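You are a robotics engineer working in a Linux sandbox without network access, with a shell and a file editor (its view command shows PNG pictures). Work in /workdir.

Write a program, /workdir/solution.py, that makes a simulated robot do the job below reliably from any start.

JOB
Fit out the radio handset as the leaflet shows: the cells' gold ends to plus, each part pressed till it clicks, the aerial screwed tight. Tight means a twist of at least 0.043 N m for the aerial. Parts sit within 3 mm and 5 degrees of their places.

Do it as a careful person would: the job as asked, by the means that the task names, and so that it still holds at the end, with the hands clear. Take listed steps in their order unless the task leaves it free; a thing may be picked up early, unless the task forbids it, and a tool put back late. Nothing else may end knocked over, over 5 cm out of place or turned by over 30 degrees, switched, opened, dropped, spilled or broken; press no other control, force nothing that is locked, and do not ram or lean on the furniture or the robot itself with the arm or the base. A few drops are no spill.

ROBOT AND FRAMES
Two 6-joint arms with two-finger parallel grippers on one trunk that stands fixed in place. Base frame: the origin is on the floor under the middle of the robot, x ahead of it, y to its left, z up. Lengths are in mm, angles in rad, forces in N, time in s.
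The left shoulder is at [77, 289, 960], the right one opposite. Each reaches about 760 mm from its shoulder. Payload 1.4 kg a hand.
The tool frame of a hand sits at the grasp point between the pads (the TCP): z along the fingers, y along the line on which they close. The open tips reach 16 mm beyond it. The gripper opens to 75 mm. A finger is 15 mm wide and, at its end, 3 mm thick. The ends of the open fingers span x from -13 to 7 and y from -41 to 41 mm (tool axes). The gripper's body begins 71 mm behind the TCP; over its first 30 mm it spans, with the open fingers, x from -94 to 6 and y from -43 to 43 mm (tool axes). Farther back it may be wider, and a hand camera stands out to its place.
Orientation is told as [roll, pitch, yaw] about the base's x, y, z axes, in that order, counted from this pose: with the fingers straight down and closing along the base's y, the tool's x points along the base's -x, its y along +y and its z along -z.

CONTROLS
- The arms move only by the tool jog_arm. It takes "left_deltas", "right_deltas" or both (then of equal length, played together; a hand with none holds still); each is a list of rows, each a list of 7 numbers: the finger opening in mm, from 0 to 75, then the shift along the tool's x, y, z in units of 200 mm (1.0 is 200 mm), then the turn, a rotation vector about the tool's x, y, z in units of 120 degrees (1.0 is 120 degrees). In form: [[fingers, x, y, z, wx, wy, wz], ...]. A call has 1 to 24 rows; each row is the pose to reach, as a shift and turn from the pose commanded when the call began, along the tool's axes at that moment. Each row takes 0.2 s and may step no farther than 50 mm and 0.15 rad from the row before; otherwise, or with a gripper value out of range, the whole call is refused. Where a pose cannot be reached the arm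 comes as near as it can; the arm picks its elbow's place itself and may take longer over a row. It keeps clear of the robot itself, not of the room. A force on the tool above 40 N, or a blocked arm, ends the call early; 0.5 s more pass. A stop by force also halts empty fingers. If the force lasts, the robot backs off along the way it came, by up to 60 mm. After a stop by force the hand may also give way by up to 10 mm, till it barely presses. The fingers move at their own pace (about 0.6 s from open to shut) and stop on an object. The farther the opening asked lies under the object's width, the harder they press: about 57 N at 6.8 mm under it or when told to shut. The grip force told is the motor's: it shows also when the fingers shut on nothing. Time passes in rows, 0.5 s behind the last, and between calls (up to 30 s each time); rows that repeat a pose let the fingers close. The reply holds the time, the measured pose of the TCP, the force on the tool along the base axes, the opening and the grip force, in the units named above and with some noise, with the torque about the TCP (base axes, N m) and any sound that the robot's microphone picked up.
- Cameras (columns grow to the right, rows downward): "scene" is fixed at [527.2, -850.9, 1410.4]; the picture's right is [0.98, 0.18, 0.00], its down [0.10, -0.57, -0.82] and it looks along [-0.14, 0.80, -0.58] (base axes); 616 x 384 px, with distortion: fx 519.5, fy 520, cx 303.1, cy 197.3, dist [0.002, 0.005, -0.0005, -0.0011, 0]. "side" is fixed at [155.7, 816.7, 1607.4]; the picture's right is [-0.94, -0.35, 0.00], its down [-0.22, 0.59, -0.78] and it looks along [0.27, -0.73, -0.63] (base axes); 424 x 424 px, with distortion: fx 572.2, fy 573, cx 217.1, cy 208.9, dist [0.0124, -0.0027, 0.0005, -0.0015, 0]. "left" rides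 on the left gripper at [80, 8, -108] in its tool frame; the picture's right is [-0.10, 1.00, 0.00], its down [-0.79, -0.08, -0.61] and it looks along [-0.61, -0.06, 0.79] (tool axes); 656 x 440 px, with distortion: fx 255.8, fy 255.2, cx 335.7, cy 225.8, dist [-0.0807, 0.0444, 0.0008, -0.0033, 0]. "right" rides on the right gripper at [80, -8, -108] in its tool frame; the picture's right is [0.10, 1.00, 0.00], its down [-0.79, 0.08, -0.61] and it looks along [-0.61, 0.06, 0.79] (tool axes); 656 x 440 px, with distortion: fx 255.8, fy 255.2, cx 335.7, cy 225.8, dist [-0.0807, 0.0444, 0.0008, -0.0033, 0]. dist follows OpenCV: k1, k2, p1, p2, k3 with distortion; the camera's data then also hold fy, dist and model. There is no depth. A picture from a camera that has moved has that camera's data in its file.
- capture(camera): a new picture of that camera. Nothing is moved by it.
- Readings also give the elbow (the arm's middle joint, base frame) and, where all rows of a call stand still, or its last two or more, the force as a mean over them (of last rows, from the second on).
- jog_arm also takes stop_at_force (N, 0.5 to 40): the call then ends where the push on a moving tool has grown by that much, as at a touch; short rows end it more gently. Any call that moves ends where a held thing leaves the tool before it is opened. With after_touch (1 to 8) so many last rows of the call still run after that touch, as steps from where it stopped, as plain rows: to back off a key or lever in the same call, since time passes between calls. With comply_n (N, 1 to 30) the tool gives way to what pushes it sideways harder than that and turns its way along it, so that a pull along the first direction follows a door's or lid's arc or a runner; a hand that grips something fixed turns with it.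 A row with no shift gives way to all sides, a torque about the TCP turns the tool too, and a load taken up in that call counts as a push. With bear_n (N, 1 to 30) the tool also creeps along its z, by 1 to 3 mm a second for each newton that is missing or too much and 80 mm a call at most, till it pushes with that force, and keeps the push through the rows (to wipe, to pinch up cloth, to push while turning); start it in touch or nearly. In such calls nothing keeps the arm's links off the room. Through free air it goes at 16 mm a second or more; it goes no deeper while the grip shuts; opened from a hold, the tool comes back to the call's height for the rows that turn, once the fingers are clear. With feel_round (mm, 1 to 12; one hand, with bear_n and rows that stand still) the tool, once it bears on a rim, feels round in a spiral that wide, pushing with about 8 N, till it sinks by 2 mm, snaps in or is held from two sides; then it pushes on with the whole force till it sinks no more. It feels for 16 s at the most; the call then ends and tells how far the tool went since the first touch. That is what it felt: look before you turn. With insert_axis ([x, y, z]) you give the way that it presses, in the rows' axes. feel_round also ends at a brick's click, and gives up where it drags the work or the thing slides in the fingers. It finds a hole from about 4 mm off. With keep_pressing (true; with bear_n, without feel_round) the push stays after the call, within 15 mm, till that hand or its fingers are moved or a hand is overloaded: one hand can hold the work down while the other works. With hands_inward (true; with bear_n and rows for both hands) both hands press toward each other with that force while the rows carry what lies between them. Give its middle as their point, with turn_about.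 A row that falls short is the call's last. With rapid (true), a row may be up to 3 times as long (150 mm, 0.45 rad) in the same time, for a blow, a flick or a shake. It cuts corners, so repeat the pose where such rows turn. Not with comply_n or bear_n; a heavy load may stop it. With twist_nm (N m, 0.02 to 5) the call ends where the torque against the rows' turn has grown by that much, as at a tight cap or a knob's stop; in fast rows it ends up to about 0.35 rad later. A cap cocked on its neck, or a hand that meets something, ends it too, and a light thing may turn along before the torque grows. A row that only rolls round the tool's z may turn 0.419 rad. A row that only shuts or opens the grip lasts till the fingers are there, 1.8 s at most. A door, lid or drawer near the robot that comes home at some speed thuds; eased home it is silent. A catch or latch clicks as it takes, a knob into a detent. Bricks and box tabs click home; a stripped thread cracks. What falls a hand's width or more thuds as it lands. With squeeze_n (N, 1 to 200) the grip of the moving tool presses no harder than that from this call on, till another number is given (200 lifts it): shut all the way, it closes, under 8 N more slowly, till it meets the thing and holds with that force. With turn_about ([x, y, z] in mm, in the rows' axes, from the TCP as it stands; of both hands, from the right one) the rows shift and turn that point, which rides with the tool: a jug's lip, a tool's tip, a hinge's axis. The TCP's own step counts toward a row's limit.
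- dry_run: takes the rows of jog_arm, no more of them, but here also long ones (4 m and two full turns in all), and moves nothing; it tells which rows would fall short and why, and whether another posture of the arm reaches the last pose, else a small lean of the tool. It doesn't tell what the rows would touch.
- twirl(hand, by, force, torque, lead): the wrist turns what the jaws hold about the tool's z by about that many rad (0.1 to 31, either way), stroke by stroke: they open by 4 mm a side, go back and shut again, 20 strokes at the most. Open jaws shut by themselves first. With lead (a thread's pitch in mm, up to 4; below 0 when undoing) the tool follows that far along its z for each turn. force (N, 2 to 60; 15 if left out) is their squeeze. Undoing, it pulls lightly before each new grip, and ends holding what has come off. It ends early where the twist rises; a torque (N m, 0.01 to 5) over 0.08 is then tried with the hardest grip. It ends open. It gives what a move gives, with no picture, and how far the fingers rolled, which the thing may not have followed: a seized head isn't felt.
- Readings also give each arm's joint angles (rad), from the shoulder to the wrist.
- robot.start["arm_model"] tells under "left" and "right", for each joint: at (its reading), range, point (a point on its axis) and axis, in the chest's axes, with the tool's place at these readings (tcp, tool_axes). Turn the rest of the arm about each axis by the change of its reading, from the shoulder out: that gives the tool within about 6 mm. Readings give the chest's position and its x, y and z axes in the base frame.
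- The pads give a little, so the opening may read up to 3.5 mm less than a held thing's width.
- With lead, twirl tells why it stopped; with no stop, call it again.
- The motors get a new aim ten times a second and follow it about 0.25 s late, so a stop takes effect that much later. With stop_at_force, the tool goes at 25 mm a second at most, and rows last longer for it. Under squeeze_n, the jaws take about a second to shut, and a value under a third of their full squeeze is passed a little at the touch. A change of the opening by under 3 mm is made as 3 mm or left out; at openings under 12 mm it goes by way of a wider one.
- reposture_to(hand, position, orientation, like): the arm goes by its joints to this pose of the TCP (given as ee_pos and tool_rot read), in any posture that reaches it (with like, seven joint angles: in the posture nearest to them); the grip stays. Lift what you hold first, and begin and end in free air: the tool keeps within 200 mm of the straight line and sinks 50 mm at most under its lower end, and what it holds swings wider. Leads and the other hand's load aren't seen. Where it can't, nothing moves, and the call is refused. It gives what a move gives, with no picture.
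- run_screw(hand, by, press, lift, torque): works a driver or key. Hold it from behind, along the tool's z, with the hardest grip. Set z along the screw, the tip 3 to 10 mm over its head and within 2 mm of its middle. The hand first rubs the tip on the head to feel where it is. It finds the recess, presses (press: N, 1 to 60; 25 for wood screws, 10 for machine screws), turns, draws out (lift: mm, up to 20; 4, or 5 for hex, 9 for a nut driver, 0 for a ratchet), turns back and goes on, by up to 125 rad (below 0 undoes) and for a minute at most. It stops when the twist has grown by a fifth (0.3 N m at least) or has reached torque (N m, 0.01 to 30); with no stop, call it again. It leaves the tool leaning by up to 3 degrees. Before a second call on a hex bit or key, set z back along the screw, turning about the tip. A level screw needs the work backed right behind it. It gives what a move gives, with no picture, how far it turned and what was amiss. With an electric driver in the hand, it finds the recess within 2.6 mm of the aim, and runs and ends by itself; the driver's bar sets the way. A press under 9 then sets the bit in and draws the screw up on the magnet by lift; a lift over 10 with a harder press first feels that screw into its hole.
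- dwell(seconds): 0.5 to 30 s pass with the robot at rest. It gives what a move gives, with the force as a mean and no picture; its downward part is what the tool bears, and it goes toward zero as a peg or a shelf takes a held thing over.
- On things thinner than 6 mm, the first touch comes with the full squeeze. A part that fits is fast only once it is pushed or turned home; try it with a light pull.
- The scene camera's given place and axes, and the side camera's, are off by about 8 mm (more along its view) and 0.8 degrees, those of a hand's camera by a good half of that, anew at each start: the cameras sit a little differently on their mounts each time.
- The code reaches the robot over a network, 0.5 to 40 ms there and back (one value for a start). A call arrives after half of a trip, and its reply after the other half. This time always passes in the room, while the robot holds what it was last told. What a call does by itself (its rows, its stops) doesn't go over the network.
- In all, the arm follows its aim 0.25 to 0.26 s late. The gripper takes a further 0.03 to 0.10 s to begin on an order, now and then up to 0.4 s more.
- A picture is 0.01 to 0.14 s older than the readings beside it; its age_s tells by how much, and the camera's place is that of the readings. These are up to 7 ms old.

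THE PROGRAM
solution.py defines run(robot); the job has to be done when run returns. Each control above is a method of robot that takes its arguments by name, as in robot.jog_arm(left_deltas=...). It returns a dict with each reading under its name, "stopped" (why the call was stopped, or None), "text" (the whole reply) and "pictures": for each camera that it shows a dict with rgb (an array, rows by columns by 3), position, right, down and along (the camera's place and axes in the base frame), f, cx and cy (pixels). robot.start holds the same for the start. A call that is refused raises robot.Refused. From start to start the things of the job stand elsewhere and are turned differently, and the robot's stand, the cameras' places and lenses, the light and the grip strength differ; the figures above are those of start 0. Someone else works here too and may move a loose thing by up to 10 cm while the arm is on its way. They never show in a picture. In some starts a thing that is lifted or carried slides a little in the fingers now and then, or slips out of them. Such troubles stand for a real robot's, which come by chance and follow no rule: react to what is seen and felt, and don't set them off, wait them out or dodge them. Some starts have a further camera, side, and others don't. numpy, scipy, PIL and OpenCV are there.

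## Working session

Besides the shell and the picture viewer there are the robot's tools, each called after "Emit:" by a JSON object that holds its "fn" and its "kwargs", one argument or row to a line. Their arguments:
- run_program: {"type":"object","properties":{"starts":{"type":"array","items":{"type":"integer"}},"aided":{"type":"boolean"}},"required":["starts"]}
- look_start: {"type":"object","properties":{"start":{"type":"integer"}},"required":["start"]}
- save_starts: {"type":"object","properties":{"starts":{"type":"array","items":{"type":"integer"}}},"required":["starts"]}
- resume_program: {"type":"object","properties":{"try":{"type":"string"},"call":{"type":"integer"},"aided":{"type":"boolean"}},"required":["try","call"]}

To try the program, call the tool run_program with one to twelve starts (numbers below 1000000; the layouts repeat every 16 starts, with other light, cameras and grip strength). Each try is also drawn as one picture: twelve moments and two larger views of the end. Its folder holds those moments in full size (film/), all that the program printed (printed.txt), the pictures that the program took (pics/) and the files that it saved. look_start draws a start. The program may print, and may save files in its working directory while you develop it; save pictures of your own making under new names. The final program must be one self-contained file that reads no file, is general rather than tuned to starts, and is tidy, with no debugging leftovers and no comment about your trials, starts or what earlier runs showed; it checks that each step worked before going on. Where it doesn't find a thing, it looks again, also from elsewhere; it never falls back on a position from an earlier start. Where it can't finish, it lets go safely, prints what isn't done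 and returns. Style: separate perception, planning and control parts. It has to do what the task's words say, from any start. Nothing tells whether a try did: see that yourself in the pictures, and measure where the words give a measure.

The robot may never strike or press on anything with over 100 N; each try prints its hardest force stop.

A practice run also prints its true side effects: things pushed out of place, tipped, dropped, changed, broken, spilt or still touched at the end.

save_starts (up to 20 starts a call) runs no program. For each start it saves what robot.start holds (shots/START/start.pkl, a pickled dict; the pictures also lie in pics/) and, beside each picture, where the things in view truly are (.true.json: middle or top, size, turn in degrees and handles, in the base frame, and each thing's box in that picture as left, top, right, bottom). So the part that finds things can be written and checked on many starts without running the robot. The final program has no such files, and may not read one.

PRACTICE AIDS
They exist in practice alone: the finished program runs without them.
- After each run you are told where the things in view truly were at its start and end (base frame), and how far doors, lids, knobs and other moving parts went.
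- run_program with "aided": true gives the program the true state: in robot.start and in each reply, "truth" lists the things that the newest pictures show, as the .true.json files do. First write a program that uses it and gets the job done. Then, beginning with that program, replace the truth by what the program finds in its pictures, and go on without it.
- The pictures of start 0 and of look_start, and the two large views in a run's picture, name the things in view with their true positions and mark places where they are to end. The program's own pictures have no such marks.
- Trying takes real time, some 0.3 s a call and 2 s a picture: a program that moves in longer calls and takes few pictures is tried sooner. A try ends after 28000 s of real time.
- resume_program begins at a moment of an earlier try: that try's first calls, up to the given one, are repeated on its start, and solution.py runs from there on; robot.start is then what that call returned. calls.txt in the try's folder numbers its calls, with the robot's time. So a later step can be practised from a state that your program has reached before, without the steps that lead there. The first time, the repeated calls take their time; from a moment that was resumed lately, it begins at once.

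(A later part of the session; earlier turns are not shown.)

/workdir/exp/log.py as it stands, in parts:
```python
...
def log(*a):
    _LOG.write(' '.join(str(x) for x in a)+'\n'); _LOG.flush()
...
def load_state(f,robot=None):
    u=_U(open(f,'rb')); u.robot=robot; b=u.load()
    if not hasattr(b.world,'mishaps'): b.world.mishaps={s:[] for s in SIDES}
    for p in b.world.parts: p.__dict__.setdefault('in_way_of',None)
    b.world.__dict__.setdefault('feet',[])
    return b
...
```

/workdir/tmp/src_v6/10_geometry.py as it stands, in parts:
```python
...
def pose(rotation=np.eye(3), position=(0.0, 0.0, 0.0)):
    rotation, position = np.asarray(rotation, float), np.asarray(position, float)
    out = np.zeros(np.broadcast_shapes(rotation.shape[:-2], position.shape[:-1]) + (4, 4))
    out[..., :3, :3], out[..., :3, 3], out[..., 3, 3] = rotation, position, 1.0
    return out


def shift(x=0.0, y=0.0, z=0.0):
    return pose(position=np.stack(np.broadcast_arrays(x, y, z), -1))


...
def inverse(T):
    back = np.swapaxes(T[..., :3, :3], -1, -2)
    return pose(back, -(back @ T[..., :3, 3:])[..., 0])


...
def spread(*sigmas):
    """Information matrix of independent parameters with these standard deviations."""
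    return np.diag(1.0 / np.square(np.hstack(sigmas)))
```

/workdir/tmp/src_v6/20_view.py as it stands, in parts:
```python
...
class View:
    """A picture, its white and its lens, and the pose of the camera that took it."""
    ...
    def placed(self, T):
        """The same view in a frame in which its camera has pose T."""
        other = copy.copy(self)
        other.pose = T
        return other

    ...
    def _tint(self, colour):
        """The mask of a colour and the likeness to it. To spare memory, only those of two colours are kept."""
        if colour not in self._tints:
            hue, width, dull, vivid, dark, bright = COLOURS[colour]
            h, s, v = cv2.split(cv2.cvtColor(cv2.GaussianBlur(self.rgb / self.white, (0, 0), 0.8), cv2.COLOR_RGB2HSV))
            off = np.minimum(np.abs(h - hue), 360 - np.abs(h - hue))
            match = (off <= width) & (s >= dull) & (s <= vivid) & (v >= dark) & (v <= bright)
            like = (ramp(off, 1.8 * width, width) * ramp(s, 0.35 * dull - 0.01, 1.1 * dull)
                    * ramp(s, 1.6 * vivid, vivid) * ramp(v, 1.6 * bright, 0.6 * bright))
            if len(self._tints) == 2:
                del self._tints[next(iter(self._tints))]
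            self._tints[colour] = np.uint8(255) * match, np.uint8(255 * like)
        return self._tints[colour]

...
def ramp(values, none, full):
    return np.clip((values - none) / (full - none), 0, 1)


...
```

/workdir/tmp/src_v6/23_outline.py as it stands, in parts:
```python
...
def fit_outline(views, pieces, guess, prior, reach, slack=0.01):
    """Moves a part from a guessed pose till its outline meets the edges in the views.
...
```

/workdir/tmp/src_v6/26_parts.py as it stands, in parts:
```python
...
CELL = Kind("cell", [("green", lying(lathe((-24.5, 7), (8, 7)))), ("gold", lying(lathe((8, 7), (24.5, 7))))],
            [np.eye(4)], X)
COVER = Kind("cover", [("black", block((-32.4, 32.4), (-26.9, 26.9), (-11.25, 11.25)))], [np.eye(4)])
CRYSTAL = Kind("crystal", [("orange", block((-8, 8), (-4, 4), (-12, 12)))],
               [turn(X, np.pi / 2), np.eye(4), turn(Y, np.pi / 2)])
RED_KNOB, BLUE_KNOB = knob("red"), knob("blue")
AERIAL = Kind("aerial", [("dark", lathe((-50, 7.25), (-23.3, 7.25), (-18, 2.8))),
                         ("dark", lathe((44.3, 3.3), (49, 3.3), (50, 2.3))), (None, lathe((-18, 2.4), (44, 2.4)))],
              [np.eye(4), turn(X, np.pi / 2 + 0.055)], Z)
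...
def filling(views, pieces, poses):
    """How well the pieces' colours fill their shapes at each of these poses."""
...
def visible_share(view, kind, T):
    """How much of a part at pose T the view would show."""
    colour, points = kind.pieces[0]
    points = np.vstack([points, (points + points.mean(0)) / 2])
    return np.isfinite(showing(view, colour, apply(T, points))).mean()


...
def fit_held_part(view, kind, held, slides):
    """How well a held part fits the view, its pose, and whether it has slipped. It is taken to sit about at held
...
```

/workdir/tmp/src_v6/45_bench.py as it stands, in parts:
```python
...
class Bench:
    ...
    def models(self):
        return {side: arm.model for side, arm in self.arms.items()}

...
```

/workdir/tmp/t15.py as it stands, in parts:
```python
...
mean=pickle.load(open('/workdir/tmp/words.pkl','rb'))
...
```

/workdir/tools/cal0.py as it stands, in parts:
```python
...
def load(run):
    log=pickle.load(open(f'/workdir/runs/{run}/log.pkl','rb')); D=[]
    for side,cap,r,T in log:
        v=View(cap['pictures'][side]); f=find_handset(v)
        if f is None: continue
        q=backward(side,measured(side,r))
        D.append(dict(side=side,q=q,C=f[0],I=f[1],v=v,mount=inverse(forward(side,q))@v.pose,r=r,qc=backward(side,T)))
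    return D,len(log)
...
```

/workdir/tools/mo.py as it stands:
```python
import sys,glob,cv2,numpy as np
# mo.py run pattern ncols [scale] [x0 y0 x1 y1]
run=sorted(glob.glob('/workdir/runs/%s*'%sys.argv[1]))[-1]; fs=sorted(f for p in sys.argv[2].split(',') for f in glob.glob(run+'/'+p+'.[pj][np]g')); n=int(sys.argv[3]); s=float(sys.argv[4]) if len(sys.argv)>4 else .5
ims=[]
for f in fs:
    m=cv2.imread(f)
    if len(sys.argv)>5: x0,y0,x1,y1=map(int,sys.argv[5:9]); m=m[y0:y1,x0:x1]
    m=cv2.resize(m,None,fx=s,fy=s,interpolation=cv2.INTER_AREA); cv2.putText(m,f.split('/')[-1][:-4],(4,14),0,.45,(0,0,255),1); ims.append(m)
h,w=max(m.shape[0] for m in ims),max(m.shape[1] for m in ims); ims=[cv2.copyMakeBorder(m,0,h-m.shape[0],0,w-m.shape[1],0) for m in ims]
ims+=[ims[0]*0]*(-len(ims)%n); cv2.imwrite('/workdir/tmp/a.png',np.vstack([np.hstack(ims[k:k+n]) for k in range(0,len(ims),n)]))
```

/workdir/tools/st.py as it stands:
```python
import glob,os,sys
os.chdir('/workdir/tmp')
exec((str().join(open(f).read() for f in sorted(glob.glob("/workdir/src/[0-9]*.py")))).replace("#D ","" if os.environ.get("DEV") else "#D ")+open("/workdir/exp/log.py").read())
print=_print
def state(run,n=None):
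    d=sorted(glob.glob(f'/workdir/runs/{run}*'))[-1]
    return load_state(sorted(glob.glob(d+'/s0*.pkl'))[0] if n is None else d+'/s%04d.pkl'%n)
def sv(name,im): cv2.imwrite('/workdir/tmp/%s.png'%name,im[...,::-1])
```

View /workdir/tmp/a.png

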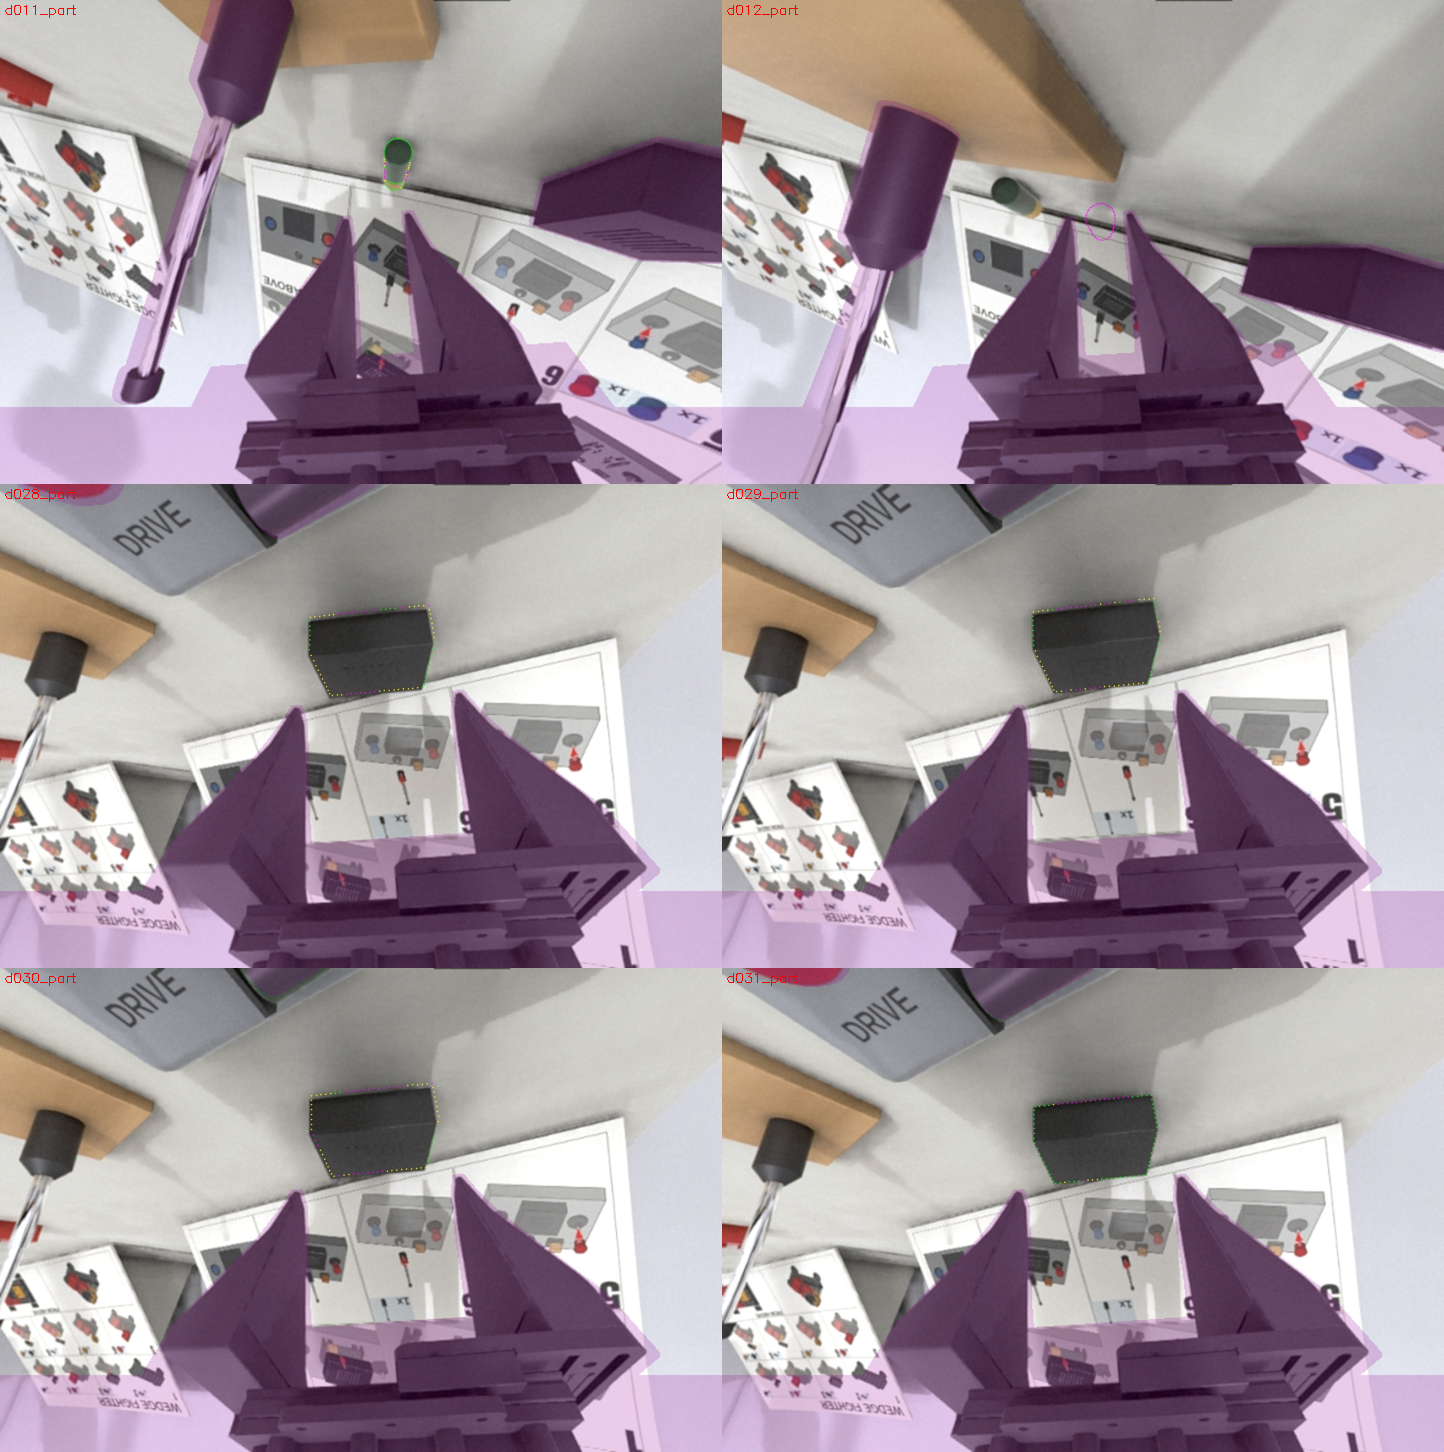

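```bash
cd /workdir && cat > tools/pn.py <<'EOF'
exec(open('/workdir/tools/st.py').read())
KINDS={'cell':CELL,'cover':COVER,'crystal':CRYSTAL,'red knob':RED_KNOB,'blue knob':BLUE_KNOB,'aerial':AERIAL}
def loadsnap(f):
    d,Ts=pickle.load(open(f,'rb')); v=View.__new__(View); v.__dict__.update(d); v.lookalikes={}; v._tints={}; return v,Ts
if __name__=='__main__':
  for d in sorted(sum((glob.glob('/workdir/runs/%s_*'%r) for r in sys.argv[1:]),[])):
    L=open(d+'/log.txt').read().split('\n'); kind=None
    for i,l in enumerate(L):
        m=re.match(r'  take (?:first |second )?(.*) (left|right) cost',l)
        if m: kind=KINDS[m[1]]; ok=False
        if l.startswith('    part ['): ok=True
        if l=='    part None' and not ok:
            n=re.search(r'd\d+',L[i-1])[0]; v,(T,)=loadsnap(d+'/'+n+'_part.pkl'); out=[]
            for z in (0.25,0.6,1.2):
                F,match,_=fit_outline([v],kind.pieces,T,spread([5,5,z,.003,.003,5/40]),8.)
                out.append('m %.2f f %.2f d %s'%(match,filling([v],kind.pieces[:1],F[None])[0],(F-T)[:3,3]))
            print(d[-12:],n,kind.name,'vis %.2f'%visible_share(v,kind,T),'f0 %.2f'%filling([v],kind.pieces[:1],T[None])[0],*out,sep=' | ')
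EOF
python3 tools/pn.py 047 048 049 052
```

```text
/047_start20 | d001 | cell | vis 1.00 | f0 0.00 | m 0.00 f 0.00 d [0.0 0.0 0.0] | m 0.00 f 0.00 d [0.0 0.0 0.0] | m 0.00 f 0.00 d [0.0 0.0 0.0]
/047_start20 | d002 | cell | vis 1.00 | f0 0.00 | m 0.00 f 0.00 d [0.0 0.0 0.0] | m 0.00 f 0.00 d [0.0 0.0 0.0] | m 0.00 f 0.00 d [0.0 0.0 0.0]
/047_start20 | d003 | cell | vis 1.00 | f0 0.00 | m 0.00 f 0.00 d [0.0 0.0 0.0] | m 0.00 f 0.00 d [0.0 0.0 0.0] | m 0.00 f 0.00 d [0.0 0.0 0.0]
/047_start22 | d001 | cell | vis 1.00 | f0 0.00 | m 0.00 f 0.00 d [0.0 0.0 0.0] | m 0.00 f 0.00 d [0.0 0.0 0.0] | m 0.00 f 0.00 d [0.0 0.0 0.0]
/047_start22 | d002 | cell | vis 1.00 | f0 0.00 | m 0.00 f 0.00 d [0.0 0.0 0.0] | m 0.00 f 0.00 d [0.0 0.0 0.0] | m 0.00 f 0.00 d [0.0 0.0 0.0]
/047_start22 | d003 | cell | vis 1.00 | f0 0.00 | m 0.00 f 0.00 d [0.0 0.0 0.0] | m 0.00 f 0.00 d [0.0 0.0 0.0] | m 0.00 f 0.00 d [0.0 0.0 0.0]
/047_start22 | d004 | cell | vis 1.00 | f0 0.18 | m 0.84 f 0.28 d [ 2.0 -1.4 -0.2] | m 0.83 f 0.28 d [ 2.5 -2.0 -0.5] | m 0.84 f 0.28 d [ 2.9 -2.3 -0.8]
/047_start22 | d016 | cell | vis 1.00 | f0 0.00 | m 0.00 f 0.00 d [0.0 0.0 0.0] | m 0.00 f 0.00 d [0.0 0.0 0.0] | m 0.00 f 0.00 d [0.0 0.0 0.0]
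/047_start22 | d017 | cell | vis 1.00 | f0 0.00 | m 0.00 f 0.00 d [0.0 0.0 0.0] | m 0.00 f 0.00 d [0.0 0.0 0.0] | m 0.00 f 0.00 d [0.0 0.0 0.0]
/047_start22 | d018 | cell | vis 1.00 | f0 0.00 | m 0.00 f 0.00 d [0.0 0.0 0.0] | m 0.00 f 0.00 d [0.0 0.0 0.0] | m 0.00 f 0.00 d [0.0 0.0 0.0]
/047_start24 | d015 | cover | vis 1.00 | f0 0.98 | m 0.33 f 0.98 d [ 1.2  0.4 -0.0] | m 0.33 f 0.98 d [ 1.2  0.3 -0.1] | m 0.33 f 0.98 d [ 1.2  0.3 -0.2]
/047_start38 | d018 | cell | vis 1.00 | f0 0.00 | m 0.00 f 0.00 d [0.0 0.0 0.0] | m 0.00 f 0.00 d [0.0 0.0 0.0] | m 0.00 f 0.00 d [0.0 0.0 0.0]
/047_start38 | d019 | cell | vis 1.00 | f0 0.00 | m 0.00 f 0.00 d [0.0 0.0 0.0] | m 0.00 f 0.00 d [0.0 0.0 0.0] | m 0.00 f 0.00 d [0.0 0.0 0.0]
/047_start38 | d020 | cell | vis 1.00 | f0 0.00 | m 0.08 f 0.00 d [-7.1 -5.4 -0.0] | m 0.08 f 0.00 d [-7.1 -5.4 -0.0] | m 0.08 f 0.00 d [-7.0 -5.4 -0.1]
/047_start54 | d018 | cell | vis 1.00 | f0 0.00 | m 0.00 f 0.00 d [0.0 0.0 0.0] | m 0.00 f 0.00 d [0.0 0.0 0.0] | m 0.00 f 0.00 d [0.0 0.0 0.0]
/047_start54 | d019 | cell | vis 1.00 | f0 0.00 | m 0.00 f 0.00 d [0.0 0.0 0.0] | m 0.00 f 0.00 d [0.0 0.0 0.0] | m 0.00 f 0.00 d [0.0 0.0 0.0]
/047_start54 | d020 | cell | vis 1.00 | f0 0.00 | m 0.00 f 0.00 d [0.0 0.0 0.0] | m 0.00 f 0.00 d [0.0 0.0 0.0] | m 0.00 f 0.00 d [0.0 0.0 0.0]
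/047_start60 | d014 | cover | vis 1.00 | f0 0.00 | m 0.00 f 0.00 d [0.0 0.0 0.0] | m 0.00 f 0.00 d [0.0 0.0 0.0] | m 0.00 f 0.00 d [0.0 0.0 0.0]
/047_start60 | d015 | cover | vis 1.00 | f0 0.00 | m 0.00 f 0.00 d [0.0 0.0 0.0] | m 0.00 f 0.00 d [0.0 0.0 0.0] | m 0.00 f 0.00 d [0.0 0.0 0.0]
/047_start60 | d025 | crystal | vis 1.00 | f0 0.98 | m 0.43 f 0.98 d [ 0.6 -0.6 -0.0] | m 0.43 f 0.98 d [ 0.6 -0.6 -0.1] | m 0.43 f 0.98 d [ 0.5 -0.7 -0.2]
048_start118 | d011 | cell | vis 1.00 | f0 0.46 | m 0.64 f 0.53 d [-1.9 -4.9 -0.2] | m 0.62 f 0.57 d [-2.1 -5.6 -1.0] | m 0.63 f 0.57 d [-2.5 -6.6 -2.4]
048_start118 | d012 | cell | vis 1.00 | f0 0.39 | m 0.58 f 0.53 d [-1.4 -6.5 -0.2] | m 0.57 f 0.53 d [-1.5 -7.2 -0.9] | m 0.51 f 0.49 d [-1.4 -8.0 -1.8]
048_start118 | d013 | cell | vis 1.00 | f0 0.00 | m -0.05 f 0.04 d [-0.4  0.5 -0.0] | m -0.04 f 0.04 d [-0.4 -1.6 -1.0] | m 0.31 f 0.04 d [-3.0 -9.8 -3.0]
/048_start27 | d008 | cell | vis 1.00 | f0 0.07 | m 0.82 f 0.14 d [ 2.4 -1.8 -0.1] | m 0.83 f 0.14 d [ 2.5 -1.8 -0.1] | m 0.82 f 0.14 d [ 2.6 -1.9 -0.2]
/048_start86 | d017 | cell | vis 1.00 | f0 0.95 | m 0.73 f 0.99 d [-0.6 -0.5  0.1] | m 0.74 f 0.99 d [-0.6 -0.6  0.5] | m 0.78 f 0.99 d [-0.7 -1.1  1.7]
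/048_start86 | d018 | cell | vis 1.00 | f0 0.95 | m 0.73 f 0.99 d [-0.2  0.5  0.0] | m 0.75 f 0.99 d [-0.1  0.6 -0.1] | m 0.71 f 0.99 d [-0.4  0.2  0.7]
/048_start86 | d019 | cell | vis 1.00 | f0 0.85 | m 0.60 f 0.95 d [-1.7 -3.7 -0.0] | m 0.61 f 0.95 d [-1.7 -3.7 -0.1] | m 0.58 f 0.95 d [-1.7 -3.7 -0.1]
/048_start86 | d020 | cell | vis 1.00 | f0 0.88 | m 0.56 f 0.88 d [-2.2 -1.2 -0.2] | m 0.56 f 0.88 d [-2.2 -1.0 -0.6] | m 0.56 f 0.88 d [-2.1 -0.6 -1.2]
/048_start86 | d021 | cell | vis 1.00 | f0 0.81 | m 0.61 f 0.95 d [-4.0 -2.4 -0.0] | m 0.62 f 0.95 d [-4.0 -2.4 -0.2] | m 0.64 f 0.95 d [-4.0 -2.1 -0.5]
/048_start86 | d030 | crystal | vis 1.00 | f0 0.00 | m 0.00 f 0.00 d [0.0 0.0 0.0] | m 0.00 f 0.00 d [0.0 0.0 0.0] | m 0.00 f 0.00 d [0.0 0.0 0.0]
/048_start86 | d031 | crystal | vis 0.69 | f0 0.09 | m 0.00 f 0.09 d [0.0 0.0 0.0] | m 0.00 f 0.09 d [0.0 0.0 0.0] | m 0.00 f 0.09 d [0.0 0.0 0.0]
/048_start86 | d032 | crystal | vis 0.75 | f0 0.00 | m 0.00 f 0.00 d [0.0 0.0 0.0] | m 0.00 f 0.00 d [0.0 0.0 0.0] | m 0.00 f 0.00 d [0.0 0.0 0.0]
/048_start86 | d097 | red knob | vis 1.00 | f0 0.00 | m 0.00 f 0.00 d [0.0 0.0 0.0] | m 0.00 f 0.00 d [0.0 0.0 0.0] | m 0.00 f 0.00 d [0.0 0.0 0.0]
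/048_start86 | d098 | red knob | vis 1.00 | f0 0.00 | m 0.00 f 0.00 d [0.0 0.0 0.0] | m 0.00 f 0.00 d [0.0 0.0 0.0] | m 0.00 f 0.00 d [0.0 0.0 0.0]
/048_start86 | d099 | red knob | vis 1.00 | f0 0.00 | m 0.00 f 0.00 d [0.0 0.0 0.0] | m 0.00 f 0.00 d [0.0 0.0 0.0] | m 0.00 f 0.00 d [0.0 0.0 0.0]
/048_start86 | d112 | red knob | vis 1.00 | f0 0.00 | m 0.00 f 0.00 d [0.0 0.0 0.0] | m 0.00 f 0.00 d [0.0 0.0 0.0] | m 0.00 f 0.00 d [0.0 0.0 0.0]
/048_start86 | d113 | red knob | vis 1.00 | f0 0.07 | m 0.00 f 0.07 d [0.0 0.0 0.0] | m 0.00 f 0.07 d [0.0 0.0 0.0] | m 0.00 f 0.07 d [0.0 0.0 0.0]
/048_start86 | d114 | red knob | vis 1.00 | f0 0.00 | m 0.00 f 0.00 d [0.0 0.0 0.0] | m 0.00 f 0.00 d [0.0 0.0 0.0] | m 0.00 f 0.00 d [0.0 0.0 0.0]
/048_start86 | d119 | red knob | vis 1.00 | f0 0.00 | m 0.00 f 0.00 d [0.0 0.0 0.0] | m 0.00 f 0.00 d [0.0 0.0 0.0] | m 0.00 f 0.00 d [0.0 0.0 0.0]
/048_start86 | d120 | red knob | vis 1.00 | f0 0.00 | m 0.00 f 0.00 d [0.0 0.0 0.0] | m 0.00 f 0.00 d [0.0 0.0 0.0] | m 0.00 f 0.00 d [0.0 0.0 0.0]
/048_start86 | d121 | red knob | vis 1.00 | f0 0.00 | m 0.00 f 0.00 d [0.0 0.0 0.0] | m 0.00 f 0.00 d [0.0 0.0 0.0] | m 0.00 f 0.00 d [0.0 0.0 0.0]
049_start118 | d030 | crystal | vis 1.00 | f0 0.00 | m 0.00 f 0.00 d [0.0 0.0 0.0] | m 0.00 f 0.00 d [0.0 0.0 0.0] | m 0.00 f 0.00 d [0.0 0.0 0.0]
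049_start118 | d031 | crystal | vis 1.00 | f0 0.00 | m 0.00 f 0.00 d [0.0 0.0 0.0] | m 0.00 f 0.00 d [0.0 0.0 0.0] | m 0.00 f 0.00 d [0.0 0.0 0.0]
049_start118 | d032 | crystal | vis 1.00 | f0 0.00 | m 0.00 f 0.00 d [0.0 0.0 0.0] | m 0.00 f 0.00 d [0.0 0.0 0.0] | m 0.00 f 0.00 d [0.0 0.0 0.0]
049_start134 | d007 | cell | vis 1.00 | f0 0.64 | m 0.64 f 0.71 d [ 1.7  0.5 -0.0] | m 0.64 f 0.71 d [ 1.7  0.4 -0.1] | m 0.66 f 0.71 d [ 1.7  0.3 -0.2]
049_start134 | d008 | cell | vis 1.00 | f0 0.49 | m 0.65 f 0.78 d [ 3.0 -1.7  0.1] | m 0.65 f 0.78 d [ 3.0 -1.5  0.4] | m 0.65 f 0.74 d [ 2.9 -1.0  1.2]
049_start134 | d009 | cell | vis 1.00 | f0 0.28 | m 0.47 f 0.28 d [ 3.9 -1.3 -0.0] | m 0.48 f 0.28 d [ 3.9 -1.4 -0.1] | m 0.53 f 0.28 d [ 3.9 -1.5 -0.1]
049_start134 | d037 | crystal | vis 1.00 | f0 0.00 | m 0.00 f 0.00 d [0.0 0.0 0.0] | m 0.00 f 0.00 d [0.0 0.0 0.0] | m 0.00 f 0.00 d [0.0 0.0 0.0]
049_start134 | d038 | crystal | vis 1.00 | f0 0.00 | m 0.00 f 0.00 d [0.0 0.0 0.0] | m 0.00 f 0.00 d [0.0 0.0 0.0] | m 0.00 f 0.00 d [0.0 0.0 0.0]
049_start134 | d039 | crystal | vis 1.00 | f0 0.00 | m 0.00 f 0.00 d [0.0 0.0 0.0] | m 0.00 f 0.00 d [0.0 0.0 0.0] | m 0.00 f 0.00 d [0.0 0.0 0.0]
/049_start39 | d023 | crystal | vis 1.00 | f0 0.00 | m 0.00 f 0.00 d [0.0 0.0 0.0] | m 0.00 f 0.00 d [0.0 0.0 0.0] | m 0.00 f 0.00 d [0.0 0.0 0.0]
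/049_start39 | d024 | crystal | vis 1.00 | f0 0.00 | m 0.00 f 0.00 d [0.0 0.0 0.0] | m 0.00 f 0.00 d [0.0 0.0 0.0] | m 0.00 f 0.00 d [0.0 0.0 0.0]
/049_start39 | d025 | crystal | vis 1.00 | f0 0.00 | m 0.00 f 0.00 d [0.0 0.0 0.0] | m 0.00 f 0.00 d [0.0 0.0 0.0] | m 0.00 f 0.00 d [0.0 0.0 0.0]
/049_start40 | d015 | cell | vis 1.00 | f0 0.74 | m 0.73 f 0.99 d [ 0.1 -9.4  0.1] | m 0.72 f 0.99 d [ 0.1 -9.2  0.4] | m 0.76 f 0.99 d [ 0.1 -9.0  0.8]
/049_start40 | d016 | cell | vis 1.00 | f0 0.74 | m 0.79 f 0.95 d [-1.0 -8.6  0.0] | m 0.81 f 0.95 d [-1.0 -8.7 -0.0] | m 0.81 f 0.95 d [-1.0 -8.7 -0.0]
/049_start40 | d017 | cell | vis 1.00 | f0 0.74 | m 0.54 f 0.99 d [ -0.3 -10.0   0.0] | m 0.41 f 0.99 d [ -1.0 -10.7   0.1] | m 0.51 f 0.99 d [ -0.5 -10.2  -0.0]
/049_start40 | d018 | cell | vis 1.00 | f0 0.78 | m 0.59 f 0.85 d [ -0.1 -10.3   0.2] | m 0.62 f 0.85 d [-0.2 -8.9  1.4] | m 0.64 f 0.85 d [-0.2 -6.8  3.7]
/049_start48 | d001 | cell | vis 0.12 | f0 0.30 | m 0.50 f 0.43 d [ 0.8 -1.6 -0.0] | m 0.52 f 0.43 d [ 0.8 -1.6 -0.0] | m 0.51 f 0.00 d [ 0.5 -1.7 -0.2]
052_start208 | d001 | cell | vis 0.23 | f0 0.75 | m 0.94 f 0.93 d [5.1 1.2 0.0] | m 0.94 f 0.93 d [5.0 1.2 0.1] | m 0.94 f 0.93 d [5.0 1.1 0.3]
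052_start210 | d036 | blue knob | vis 1.00 | f0 0.00 | m 0.00 f 0.00 d [0.0 0.0 0.0] | m 0.00 f 0.00 d [0.0 0.0 0.0] | m 0.00 f 0.00 d [0.0 0.0 0.0]
052_start210 | d037 | blue knob | vis 1.00 | f0 0.00 | m 0.00 f 0.00 d [0.0 0.0 0.0] | m 0.00 f 0.00 d [0.0 0.0 0.0] | m 0.00 f 0.00 d [0.0 0.0 0.0]
052_start210 | d038 | blue knob | vis 1.00 | f0 0.00 | m 0.00 f 0.00 d [0.0 0.0 0.0] | m 0.00 f 0.00 d [0.0 0.0 0.0] | m 0.00 f 0.00 d [0.0 0.0 0.0]
052_start214 | d015 | cell | vis 1.00 | f0 0.00 | m 0.00 f 0.00 d [0.0 0.0 0.0] | m 0.00 f 0.00 d [0.0 0.0 0.0] | m 0.00 f 0.00 d [0.0 0.0 0.0]
052_start214 | d028 | cover | vis 1.00 | f0 0.98 | m 0.45 f 0.98 d [ 2.4 -2.1  0.3] | m 0.50 f 0.98 d [ 1.7 -1.8  0.8] | m 0.45 f 0.98 d [ 1.2 -1.6  1.2]
052_start214 | d029 | cover | vis 1.00 | f0 0.98 | m 0.39 f 0.98 d [ 1.6 -1.3  0.2] | m 0.44 f 0.98 d [ 1.0 -1.1  0.7] | m 0.41 f 0.98 d [ 0.5 -0.9  1.0]
052_start214 | d030 | cover | vis 1.00 | f0 0.98 | m 0.36 f 0.98 d [ 2.3 -2.3  0.3] | m 0.40 f 0.98 d [ 1.5 -2.0  1.0] | m 0.39 f 0.98 d [ 0.8 -1.7  1.5]
052_start214 | d040 | crystal | vis 1.00 | f0 0.00 | m 0.00 f 0.00 d [0.0 0.0 0.0] | m 0.00 f 0.00 d [0.0 0.0 0.0] | m 0.00 f 0.00 d [0.0 0.0 0.0]
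052_start214 | d041 | crystal | vis 1.00 | f0 0.00 | m 0.00 f 0.00 d [0.0 0.0 0.0] | m 0.00 f 0.00 d [0.0 0.0 0.0] | m 0.00 f 0.00 d [0.0 0.0 0.0]
052_start214 | d042 | crystal | vis 1.00 | f0 0.00 | m 0.00 f 0.00 d [0.0 0.0 0.0] | m 0.00 f 0.00 d [0.0 0.0 0.0] | m 0.00 f 0.00 d [0.0 0.0 0.0]
052_start216 | d011 | cell | vis 1.00 | f0 0.00 | m 0.00 f 0.00 d [0.0 0.0 0.0] | m 0.00 f 0.00 d [0.0 0.0 0.0] | m 0.00 f 0.00 d [0.0 0.0 0.0]
052_start216 | d018 | cover | vis 1.00 | f0 0.98 | m -0.07 f 0.98 d [ 0.9  0.5 -0.0] | m -0.07 f 0.98 d [ 0.9  0.5 -0.0] | m -0.07 f 0.98 d [ 0.9  0.4 -0.1]
052_start216 | d019 | cover | vis 0.88 | f0 0.98 | m 0.40 f 0.98 d [ 0.3  1.0 -0.0] | m 0.38 f 0.98 d [ 0.3  1.0 -0.1] | m 0.38 f 0.98 d [ 0.3  1.0 -0.1]
```

```bash
cd /workdir && python3 tools/mo.py 052_start216 'd009*,d010*,d011*,d018*,d019*,d020*' 2 0.55; grep -v 'held False\|handset moved\|path\| trim \|fits\|stroke' runs/052_start216/log.txt | cut -c1-170 | awk '/\[d/{printf "%s ",$1; next}{print}' | sed -n 22,62p
```

```text
    -2.0 [ 0.3 -0.6 -1.2  0.3 -0.4 -0.3] [ 0.4 -3.9  0.5] w 12.7 
  @111 
  poke first cell left 0.0 lean 0
    8 [3.3 3.0 4.9] [0.6 0.3 5.9] 
    14 [ 4.6  2.6 -0.9] [ 0.0 -2.1  9.8] snap
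FITTED first cell clock 274.5
  @124 
  take second cell left cost 6.5 lean -24 skew 0.0 opening 26 [616.5   7.1 746.8]
[d008]     part [ 1.8 -0.0 -0.0 -0.0  0.0 -1.4]
[d009]     part [ 0.1  0.5 -0.2 -0.1  0.0 -0.4]
[d010]     part [ 1.7 -0.2 -0.0 -0.1  0.0 -0.3]
  TROUBLE a pose is out of reach clock 306.4
  @141 
  take second cell left cost 10.0 lean -32 skew 0.3 opening 33 [620.2   7.3 746.5]
[d011]     part None
  TROUBLE the second cell is not where it was clock 319.8
  @147 
  look round 0
  found cell [614.4  73.3 746.8] tilt 1 0.94
  found cover [385.2 207.0 751.2] tilt 0 0.95
  found crystal [484.1 183.5 743.8] tilt 90 1.00
  found red knob [547.4 -36.5 750.0] tilt 0 1.00
  found blue knob [521.6 108.6 750.0] tilt 0 1.00
  found aerial [470.2 -91.4 798.1] tilt 0 1.00
  @177 
  take second cell left cost 4.7 lean -19 skew 0.0 opening 26 [614.4  73.3 746.8]
[d012]     part [ 3.4  0.8  0.2 -0.0  0.0 -2.5]
[d013]     part [-0.6 -0.5  0.2 -0.0  0.0 -0.1]
[d014]     part [ 0.1 -0.2  0.2 -0.0  0.0 -0.1]
    width 12.7 of 14.0 [ 0.2 -2.5  0.6  0.5  0.3 -0.6]
[d015]   @195 
  deliver second cell seat lean 14 [395.5  51.3 799.2] cost 1
[d016] [d017]     in -1 [ 2.6 -1.6  1.1 -0.3  0.4  0.0] [0.6 0.4 1.3] w 12.7 
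    3.5 [-2.7 -0.6  0.1 -0.3 -0.2 -0.2] [ 3.7 -4.1 -1.5] w 12.7 
    -2.0 [-2.7 -0.7 -1.4 -0.3 -0.4 -0.3] [ 2.2 -2.8  2.5] w 12.7 
  @212 
  poke second cell left 0.0 lean 0
    8 [3.7 1.3 1.3] [-1.4  1.0  4.6] snap
FITTED second cell clock 476.9
  @224 
  take cover left cost 1.2 lean 0 skew 0.0 opening 74 [385.2 207.0 751.2]
```

View /workdir/tmp/a.png

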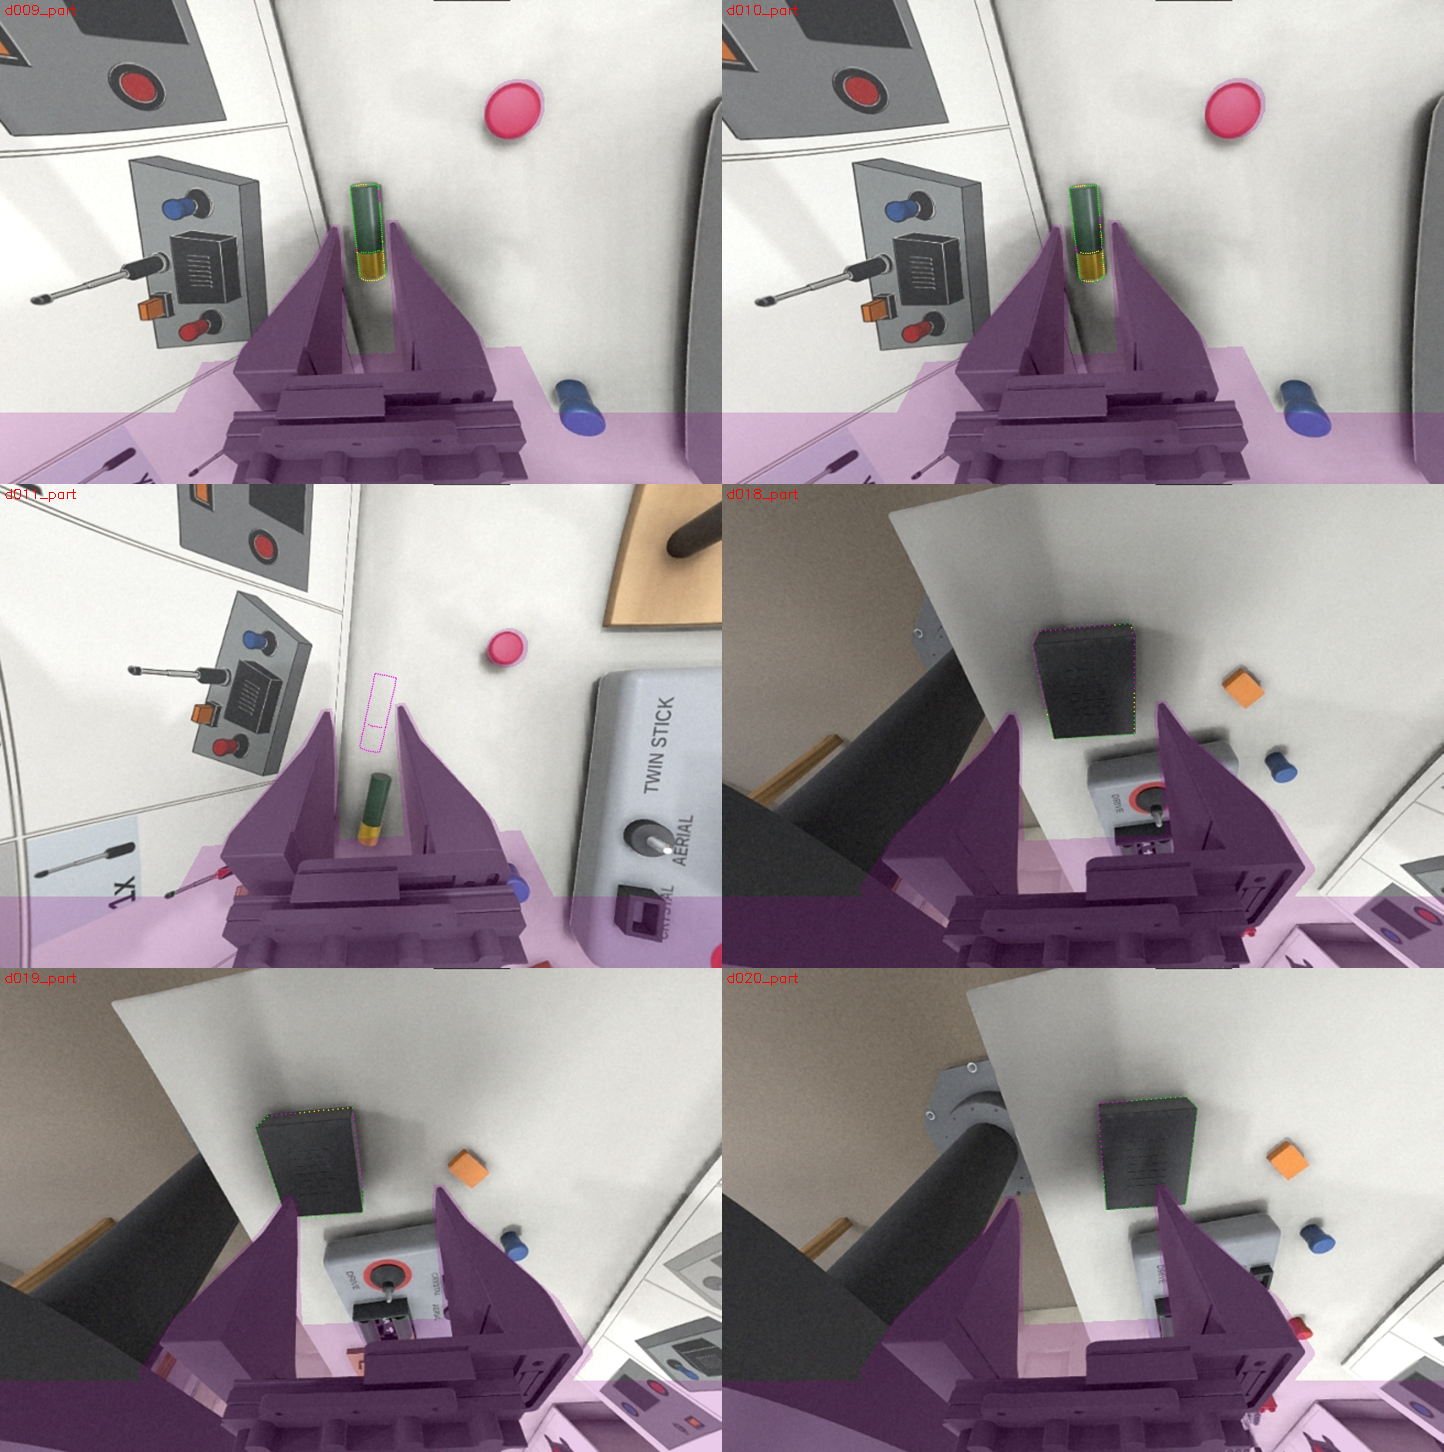

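```bash
cd /workdir && cat > tools/pv.py <<'EOF'
import sys
__name__='x'
exec(open('/workdir/tools/pn.py').read())
import inspect
src=open('/workdir/src/20_view.py').read()
def variant(new):
    g=dict(globals()); exec(src.replace("ramp(v, 1.6 * bright, 0.6 * bright)",new),g); return g['View']._tint
V={'old':variant("ramp(v, 1.6 * bright, 0.6 * bright)"),'.45':variant("ramp(v, 1.6 * bright, 0.45 * bright)"),'.3':variant("ramp(v, 1.6 * bright, 0.3 * bright)"),'sq.4':variant("ramp(np.sqrt(v/bright), 1.27, 0.63)")}
res=collections.defaultdict(list); rng=np.random.default_rng(0)
for d in sorted(sum((glob.glob('/workdir/runs/%s_*'%r) for r in sys.argv[1:]),[])):
    L=open(d+'/log.txt').read().split('\n'); kind=None
    for i,l in enumerate(L):
        m=re.match(r'  take (?:first |second )?(.*) (left|right) cost',l)
        if m: kind=KINDS[m[1]]; first=True
        if l.startswith('    part ') and kind in (COVER,AERIAL,CELL):
            n=re.search(r'd\d+',L[i-1])[0]; v,(T,)=loadsnap(d+'/'+n+'_part.pkl'); out=[]
            if filling([v],kind.pieces[:1],T[None])[0]<.3: continue
            doubt=5. if first else 1.5
            G=shift(*rng.normal(0,doubt*.5,2))@T
            for k,f in V.items():
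                View._tint=f; v._tints={}
                F,match,_=fit_outline([v],kind.pieces,G,spread([doubt,doubt,.25,.003,.003,doubt/40]),2+1.2*doubt)
                out+=[match,np.linalg.norm((F-T)[:3,3]) if 'None' not in l else np.nan]
            res[kind.name,first].append(out)
            if 'None' not in l: first=False
np.set_printoptions(precision=2)
for k,r in sorted(res.items()):
    r=np.array(r); print(k,len(r),'mean',r[:,::2].mean(0),'low',(r[:,::2]<.45).sum(0),'dev',np.nanmean(r[:,1::2],0),'max',np.nanmax(r[:,1::2],0))
EOF
python3 tools/pv.py 047 048 049 052
```

```text
('aerial', False) 33 mean [0.83 0.95 0.98 0.98] low [2 0 0 0] dev [0.10 0.11 0.11 0.11] max [0.51 0.50 0.50 0.50]
('aerial', True) 31 mean [0.96 0.97 0.97 0.98] low [0 0 0 0] dev [0.07 0.07 0.07 0.08] max [0.35 0.35 0.35 0.34]
('cell', False) 108 mean [0.68 0.68 0.67 0.68] low [7 6 6 5] dev [0.22 0.22 0.22 0.23] max [1.33 1.33 1.33 1.33]
('cell', True) 119 mean [0.79 0.79 0.79 0.79] low [2 3 3 3] dev [0.32 0.32 0.32 0.32] max [11.67 11.72 11.75 11.69]
('cover', False) 43 mean [0.73 0.81 0.84 0.87] low [6 4 2 0] dev [0.11 0.12 0.12 0.12] max [0.60 0.60 0.59 0.45]
('cover', True) 43 mean [0.75 0.86 0.90 0.95] low [5 2 1 0] dev [0.08 0.10 0.09 0.10] max [0.37 0.43 0.41 0.46]
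```

```bash
cd /workdir && grep -n 'likeness\|edge_offsets\|fit_outline' src/*.py | cut -c1-140; cat > tools/hv.py <<'EOF'
import sys
__name__='x'
exec(open('/workdir/tools/pn.py').read())
src=open('/workdir/src/20_view.py').read()
def variant(new):
    g=dict(globals()); exec(src.replace("ramp(v, 1.6 * bright, 0.6 * bright)",new),g); return g['View']._tint
V={'old':variant("ramp(v, 1.6 * bright, 0.6 * bright)"),'sq.4':variant("ramp(np.sqrt(v/bright), 1.27, 0.63)")}
res=collections.defaultdict(list); rng=np.random.default_rng(0)
for d in sorted(sum((glob.glob('/workdir/runs/%s_*'%r) for r in sys.argv[1:]),[])):
    L=open(d+'/log.txt').read().split('\n'); kind=None; b=load_state(sorted(glob.glob(d+'/s0*.pkl'))[0])
    for i,l in enumerate(L):
        m=re.match(r'  take (?:first |second )?(.*) (left|right) cost',l)
        if m: kind=KINDS[m[1]]; mount=b.models[m[2]].mount
        if l.startswith('    held ') and kind in (COVER,AERIAL,CELL):
            n=re.search(r'd\d+',L[i-1])[0]; v,(T,)=loadsnap(d+'/'+n+'_held.pkl'); out=[]
            tool=v.pose@inverse(mount); H=inverse(tool)@T; G=shift(*rng.normal(0,.4,3))@H
            for k,f in V.items():
                View._tint=f; v._tints={}
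                match,F,sl=fit_held_part(v.placed(mount),kind,G,[-tool[2,:3]])
                out+=[match,np.linalg.norm((F-H)[:3,3])]
            if max(out[1],out[3])>1.5: print(d,n,kind.name,np.round(out,2).tolist())
            res[kind.name].append(out)
np.set_printoptions(precision=2)
for k,r in sorted(res.items()):
    r=np.array(r); print(k,len(r),'mean',r[:,::2].mean(0),'low',(r[:,::2]<.35).sum(0),'dev',np.nanmean(r[:,1::2],0),'max',np.nanmax(r[:,1::2],0))
EOF
python3 tools/hv.py 049 052
```

```text
src/20_view.py:95:        """The mask of a colour and the likeness to it. To spare memory, only those of two colours are kept."""
src/20_view.py:112:    def likeness(self, colour, pixels):
src/23_outline.py:50:def edge_offsets(view, colour, pixels, outward, reach):
src/23_outline.py:53:    like = view.likeness(colour, pixels[:, None] + outward[:, None] * steps[:, None])
src/23_outline.py:69:def fit_outline(views, pieces, guess, prior, reach, slack=0.01):
src/23_outline.py:91:                offsets = edge_offsets(view, colour, pixels, outward, np.ceil(max(2.0, millimetres * zoom)))
src/25_calibration.py:77:    tool, met, information = fit_outline([view], [("black", finger), ("black", finger * (1, -1, 1))],
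src/26_parts.py:123:    T, met, _ = fit_outline(views, kind.pieces, guess, spread([reach, reach, 2.0], [0.05, 0.05, 0.3]), reach, 1.0)
src/26_parts.py:126:        T, met, _ = fit_outline(views, kind.pieces, level_pose, spread([3, 3, 0.3], [0.003, 0.003, 0.1]), 3.0, 1.0)
src/26_parts.py:186:    T, match, _ = fit_outline([view], kind.pieces, rough, spread([doubt, doubt, 0.25, 0.003, 0.003, doubt / 40]),
src/26_parts.py:198:    T, match, _ = fit_outline([view], kind.pieces, held, np.linalg.inv(play), 2.0)
src/26_parts.py:201:        T, match, _ = fit_outline([view], kind.pieces, held, np.linalg.inv(play + slips.T @ slips), reach)
/workdir/runs/049_start118 d015 cell [0.62, 2.54, 0.62, 2.55]
/workdir/runs/049_start34 d004 cell [0.89, 1.6, 0.89, 1.6]
/workdir/runs/049_start34 d005 cell [0.73, 1.64, 0.73, 1.64]
/workdir/runs/049_start37 d005 cell [0.72, 1.59, 0.72, 1.6]
/workdir/runs/049_start37 d006 cell [0.81, 1.62, 0.81, 1.62]
/workdir/runs/049_start37 d042 aerial [0.0, 1.71, 0.28, 0.99]
/workdir/runs/049_start39 d004 cell [0.95, 1.64, 0.91, 1.61]
/workdir/runs/049_start39 d009 cell [0.85, 1.97, 0.81, 1.97]
/workdir/runs/049_start40 d014 cell [0.61, 1.94, 0.61, 1.82]
/workdir/runs/049_start40 d019 cell [0.7, 2.26, 0.7, 2.26]
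/workdir/runs/049_start48 d006 cell [0.72, 1.76, 0.72, 1.76]
/workdir/runs/052_start208 d005 cell [0.75, 2.1, 0.73, 2.09]
/workdir/runs/052_start208 d010 cell [0.58, 1.8, 0.59, 1.35]
/workdir/runs/052_start209 d003 cell [0.8, 1.52, 0.8, 1.52]
/workdir/runs/052_start209 d004 cell [0.78, 1.91, 0.78, 1.91]
/workdir/runs/052_start209 d005 cell [0.82, 1.72, 0.82, 1.72]
/workdir/runs/052_start210 d003 cell [0.91, 1.67, 0.91, 1.67]
/workdir/runs/052_start210 d004 cell [0.55, 1.67, 0.55, 1.67]
/workdir/runs/052_start213 d003 cell [0.92, 1.64, 0.92, 1.64]
/workdir/runs/052_start213 d004 cell [0.98, 2.12, 0.98, 2.12]
/workdir/runs/052_start213 d005 cell [0.91, 2.12, 0.91, 2.12]
/workdir/runs/052_start213 d015 cover [0.24, 1.77, 0.43, 2.15]
/workdir/runs/052_start215 d007 cell [0.94, 2.01, 0.94, 2.01]
/workdir/runs/052_start215 d008 cell [0.63, 2.43, 0.61, 2.44]
/workdir/runs/052_start215 d014 cell [0.98, 1.62, 0.98, 1.62]
aerial 66 mean [0.63 0.78] low [19 10] dev [0.44 0.43] max [1.71 1.34]
cell 153 mean [0.77 0.77] low [3 3] dev [0.86 0.85] max [2.54 2.55]
cover 70 mean [0.62 0.70] low [4 3] dev [0.31 0.31] max [1.77 2.15]
```

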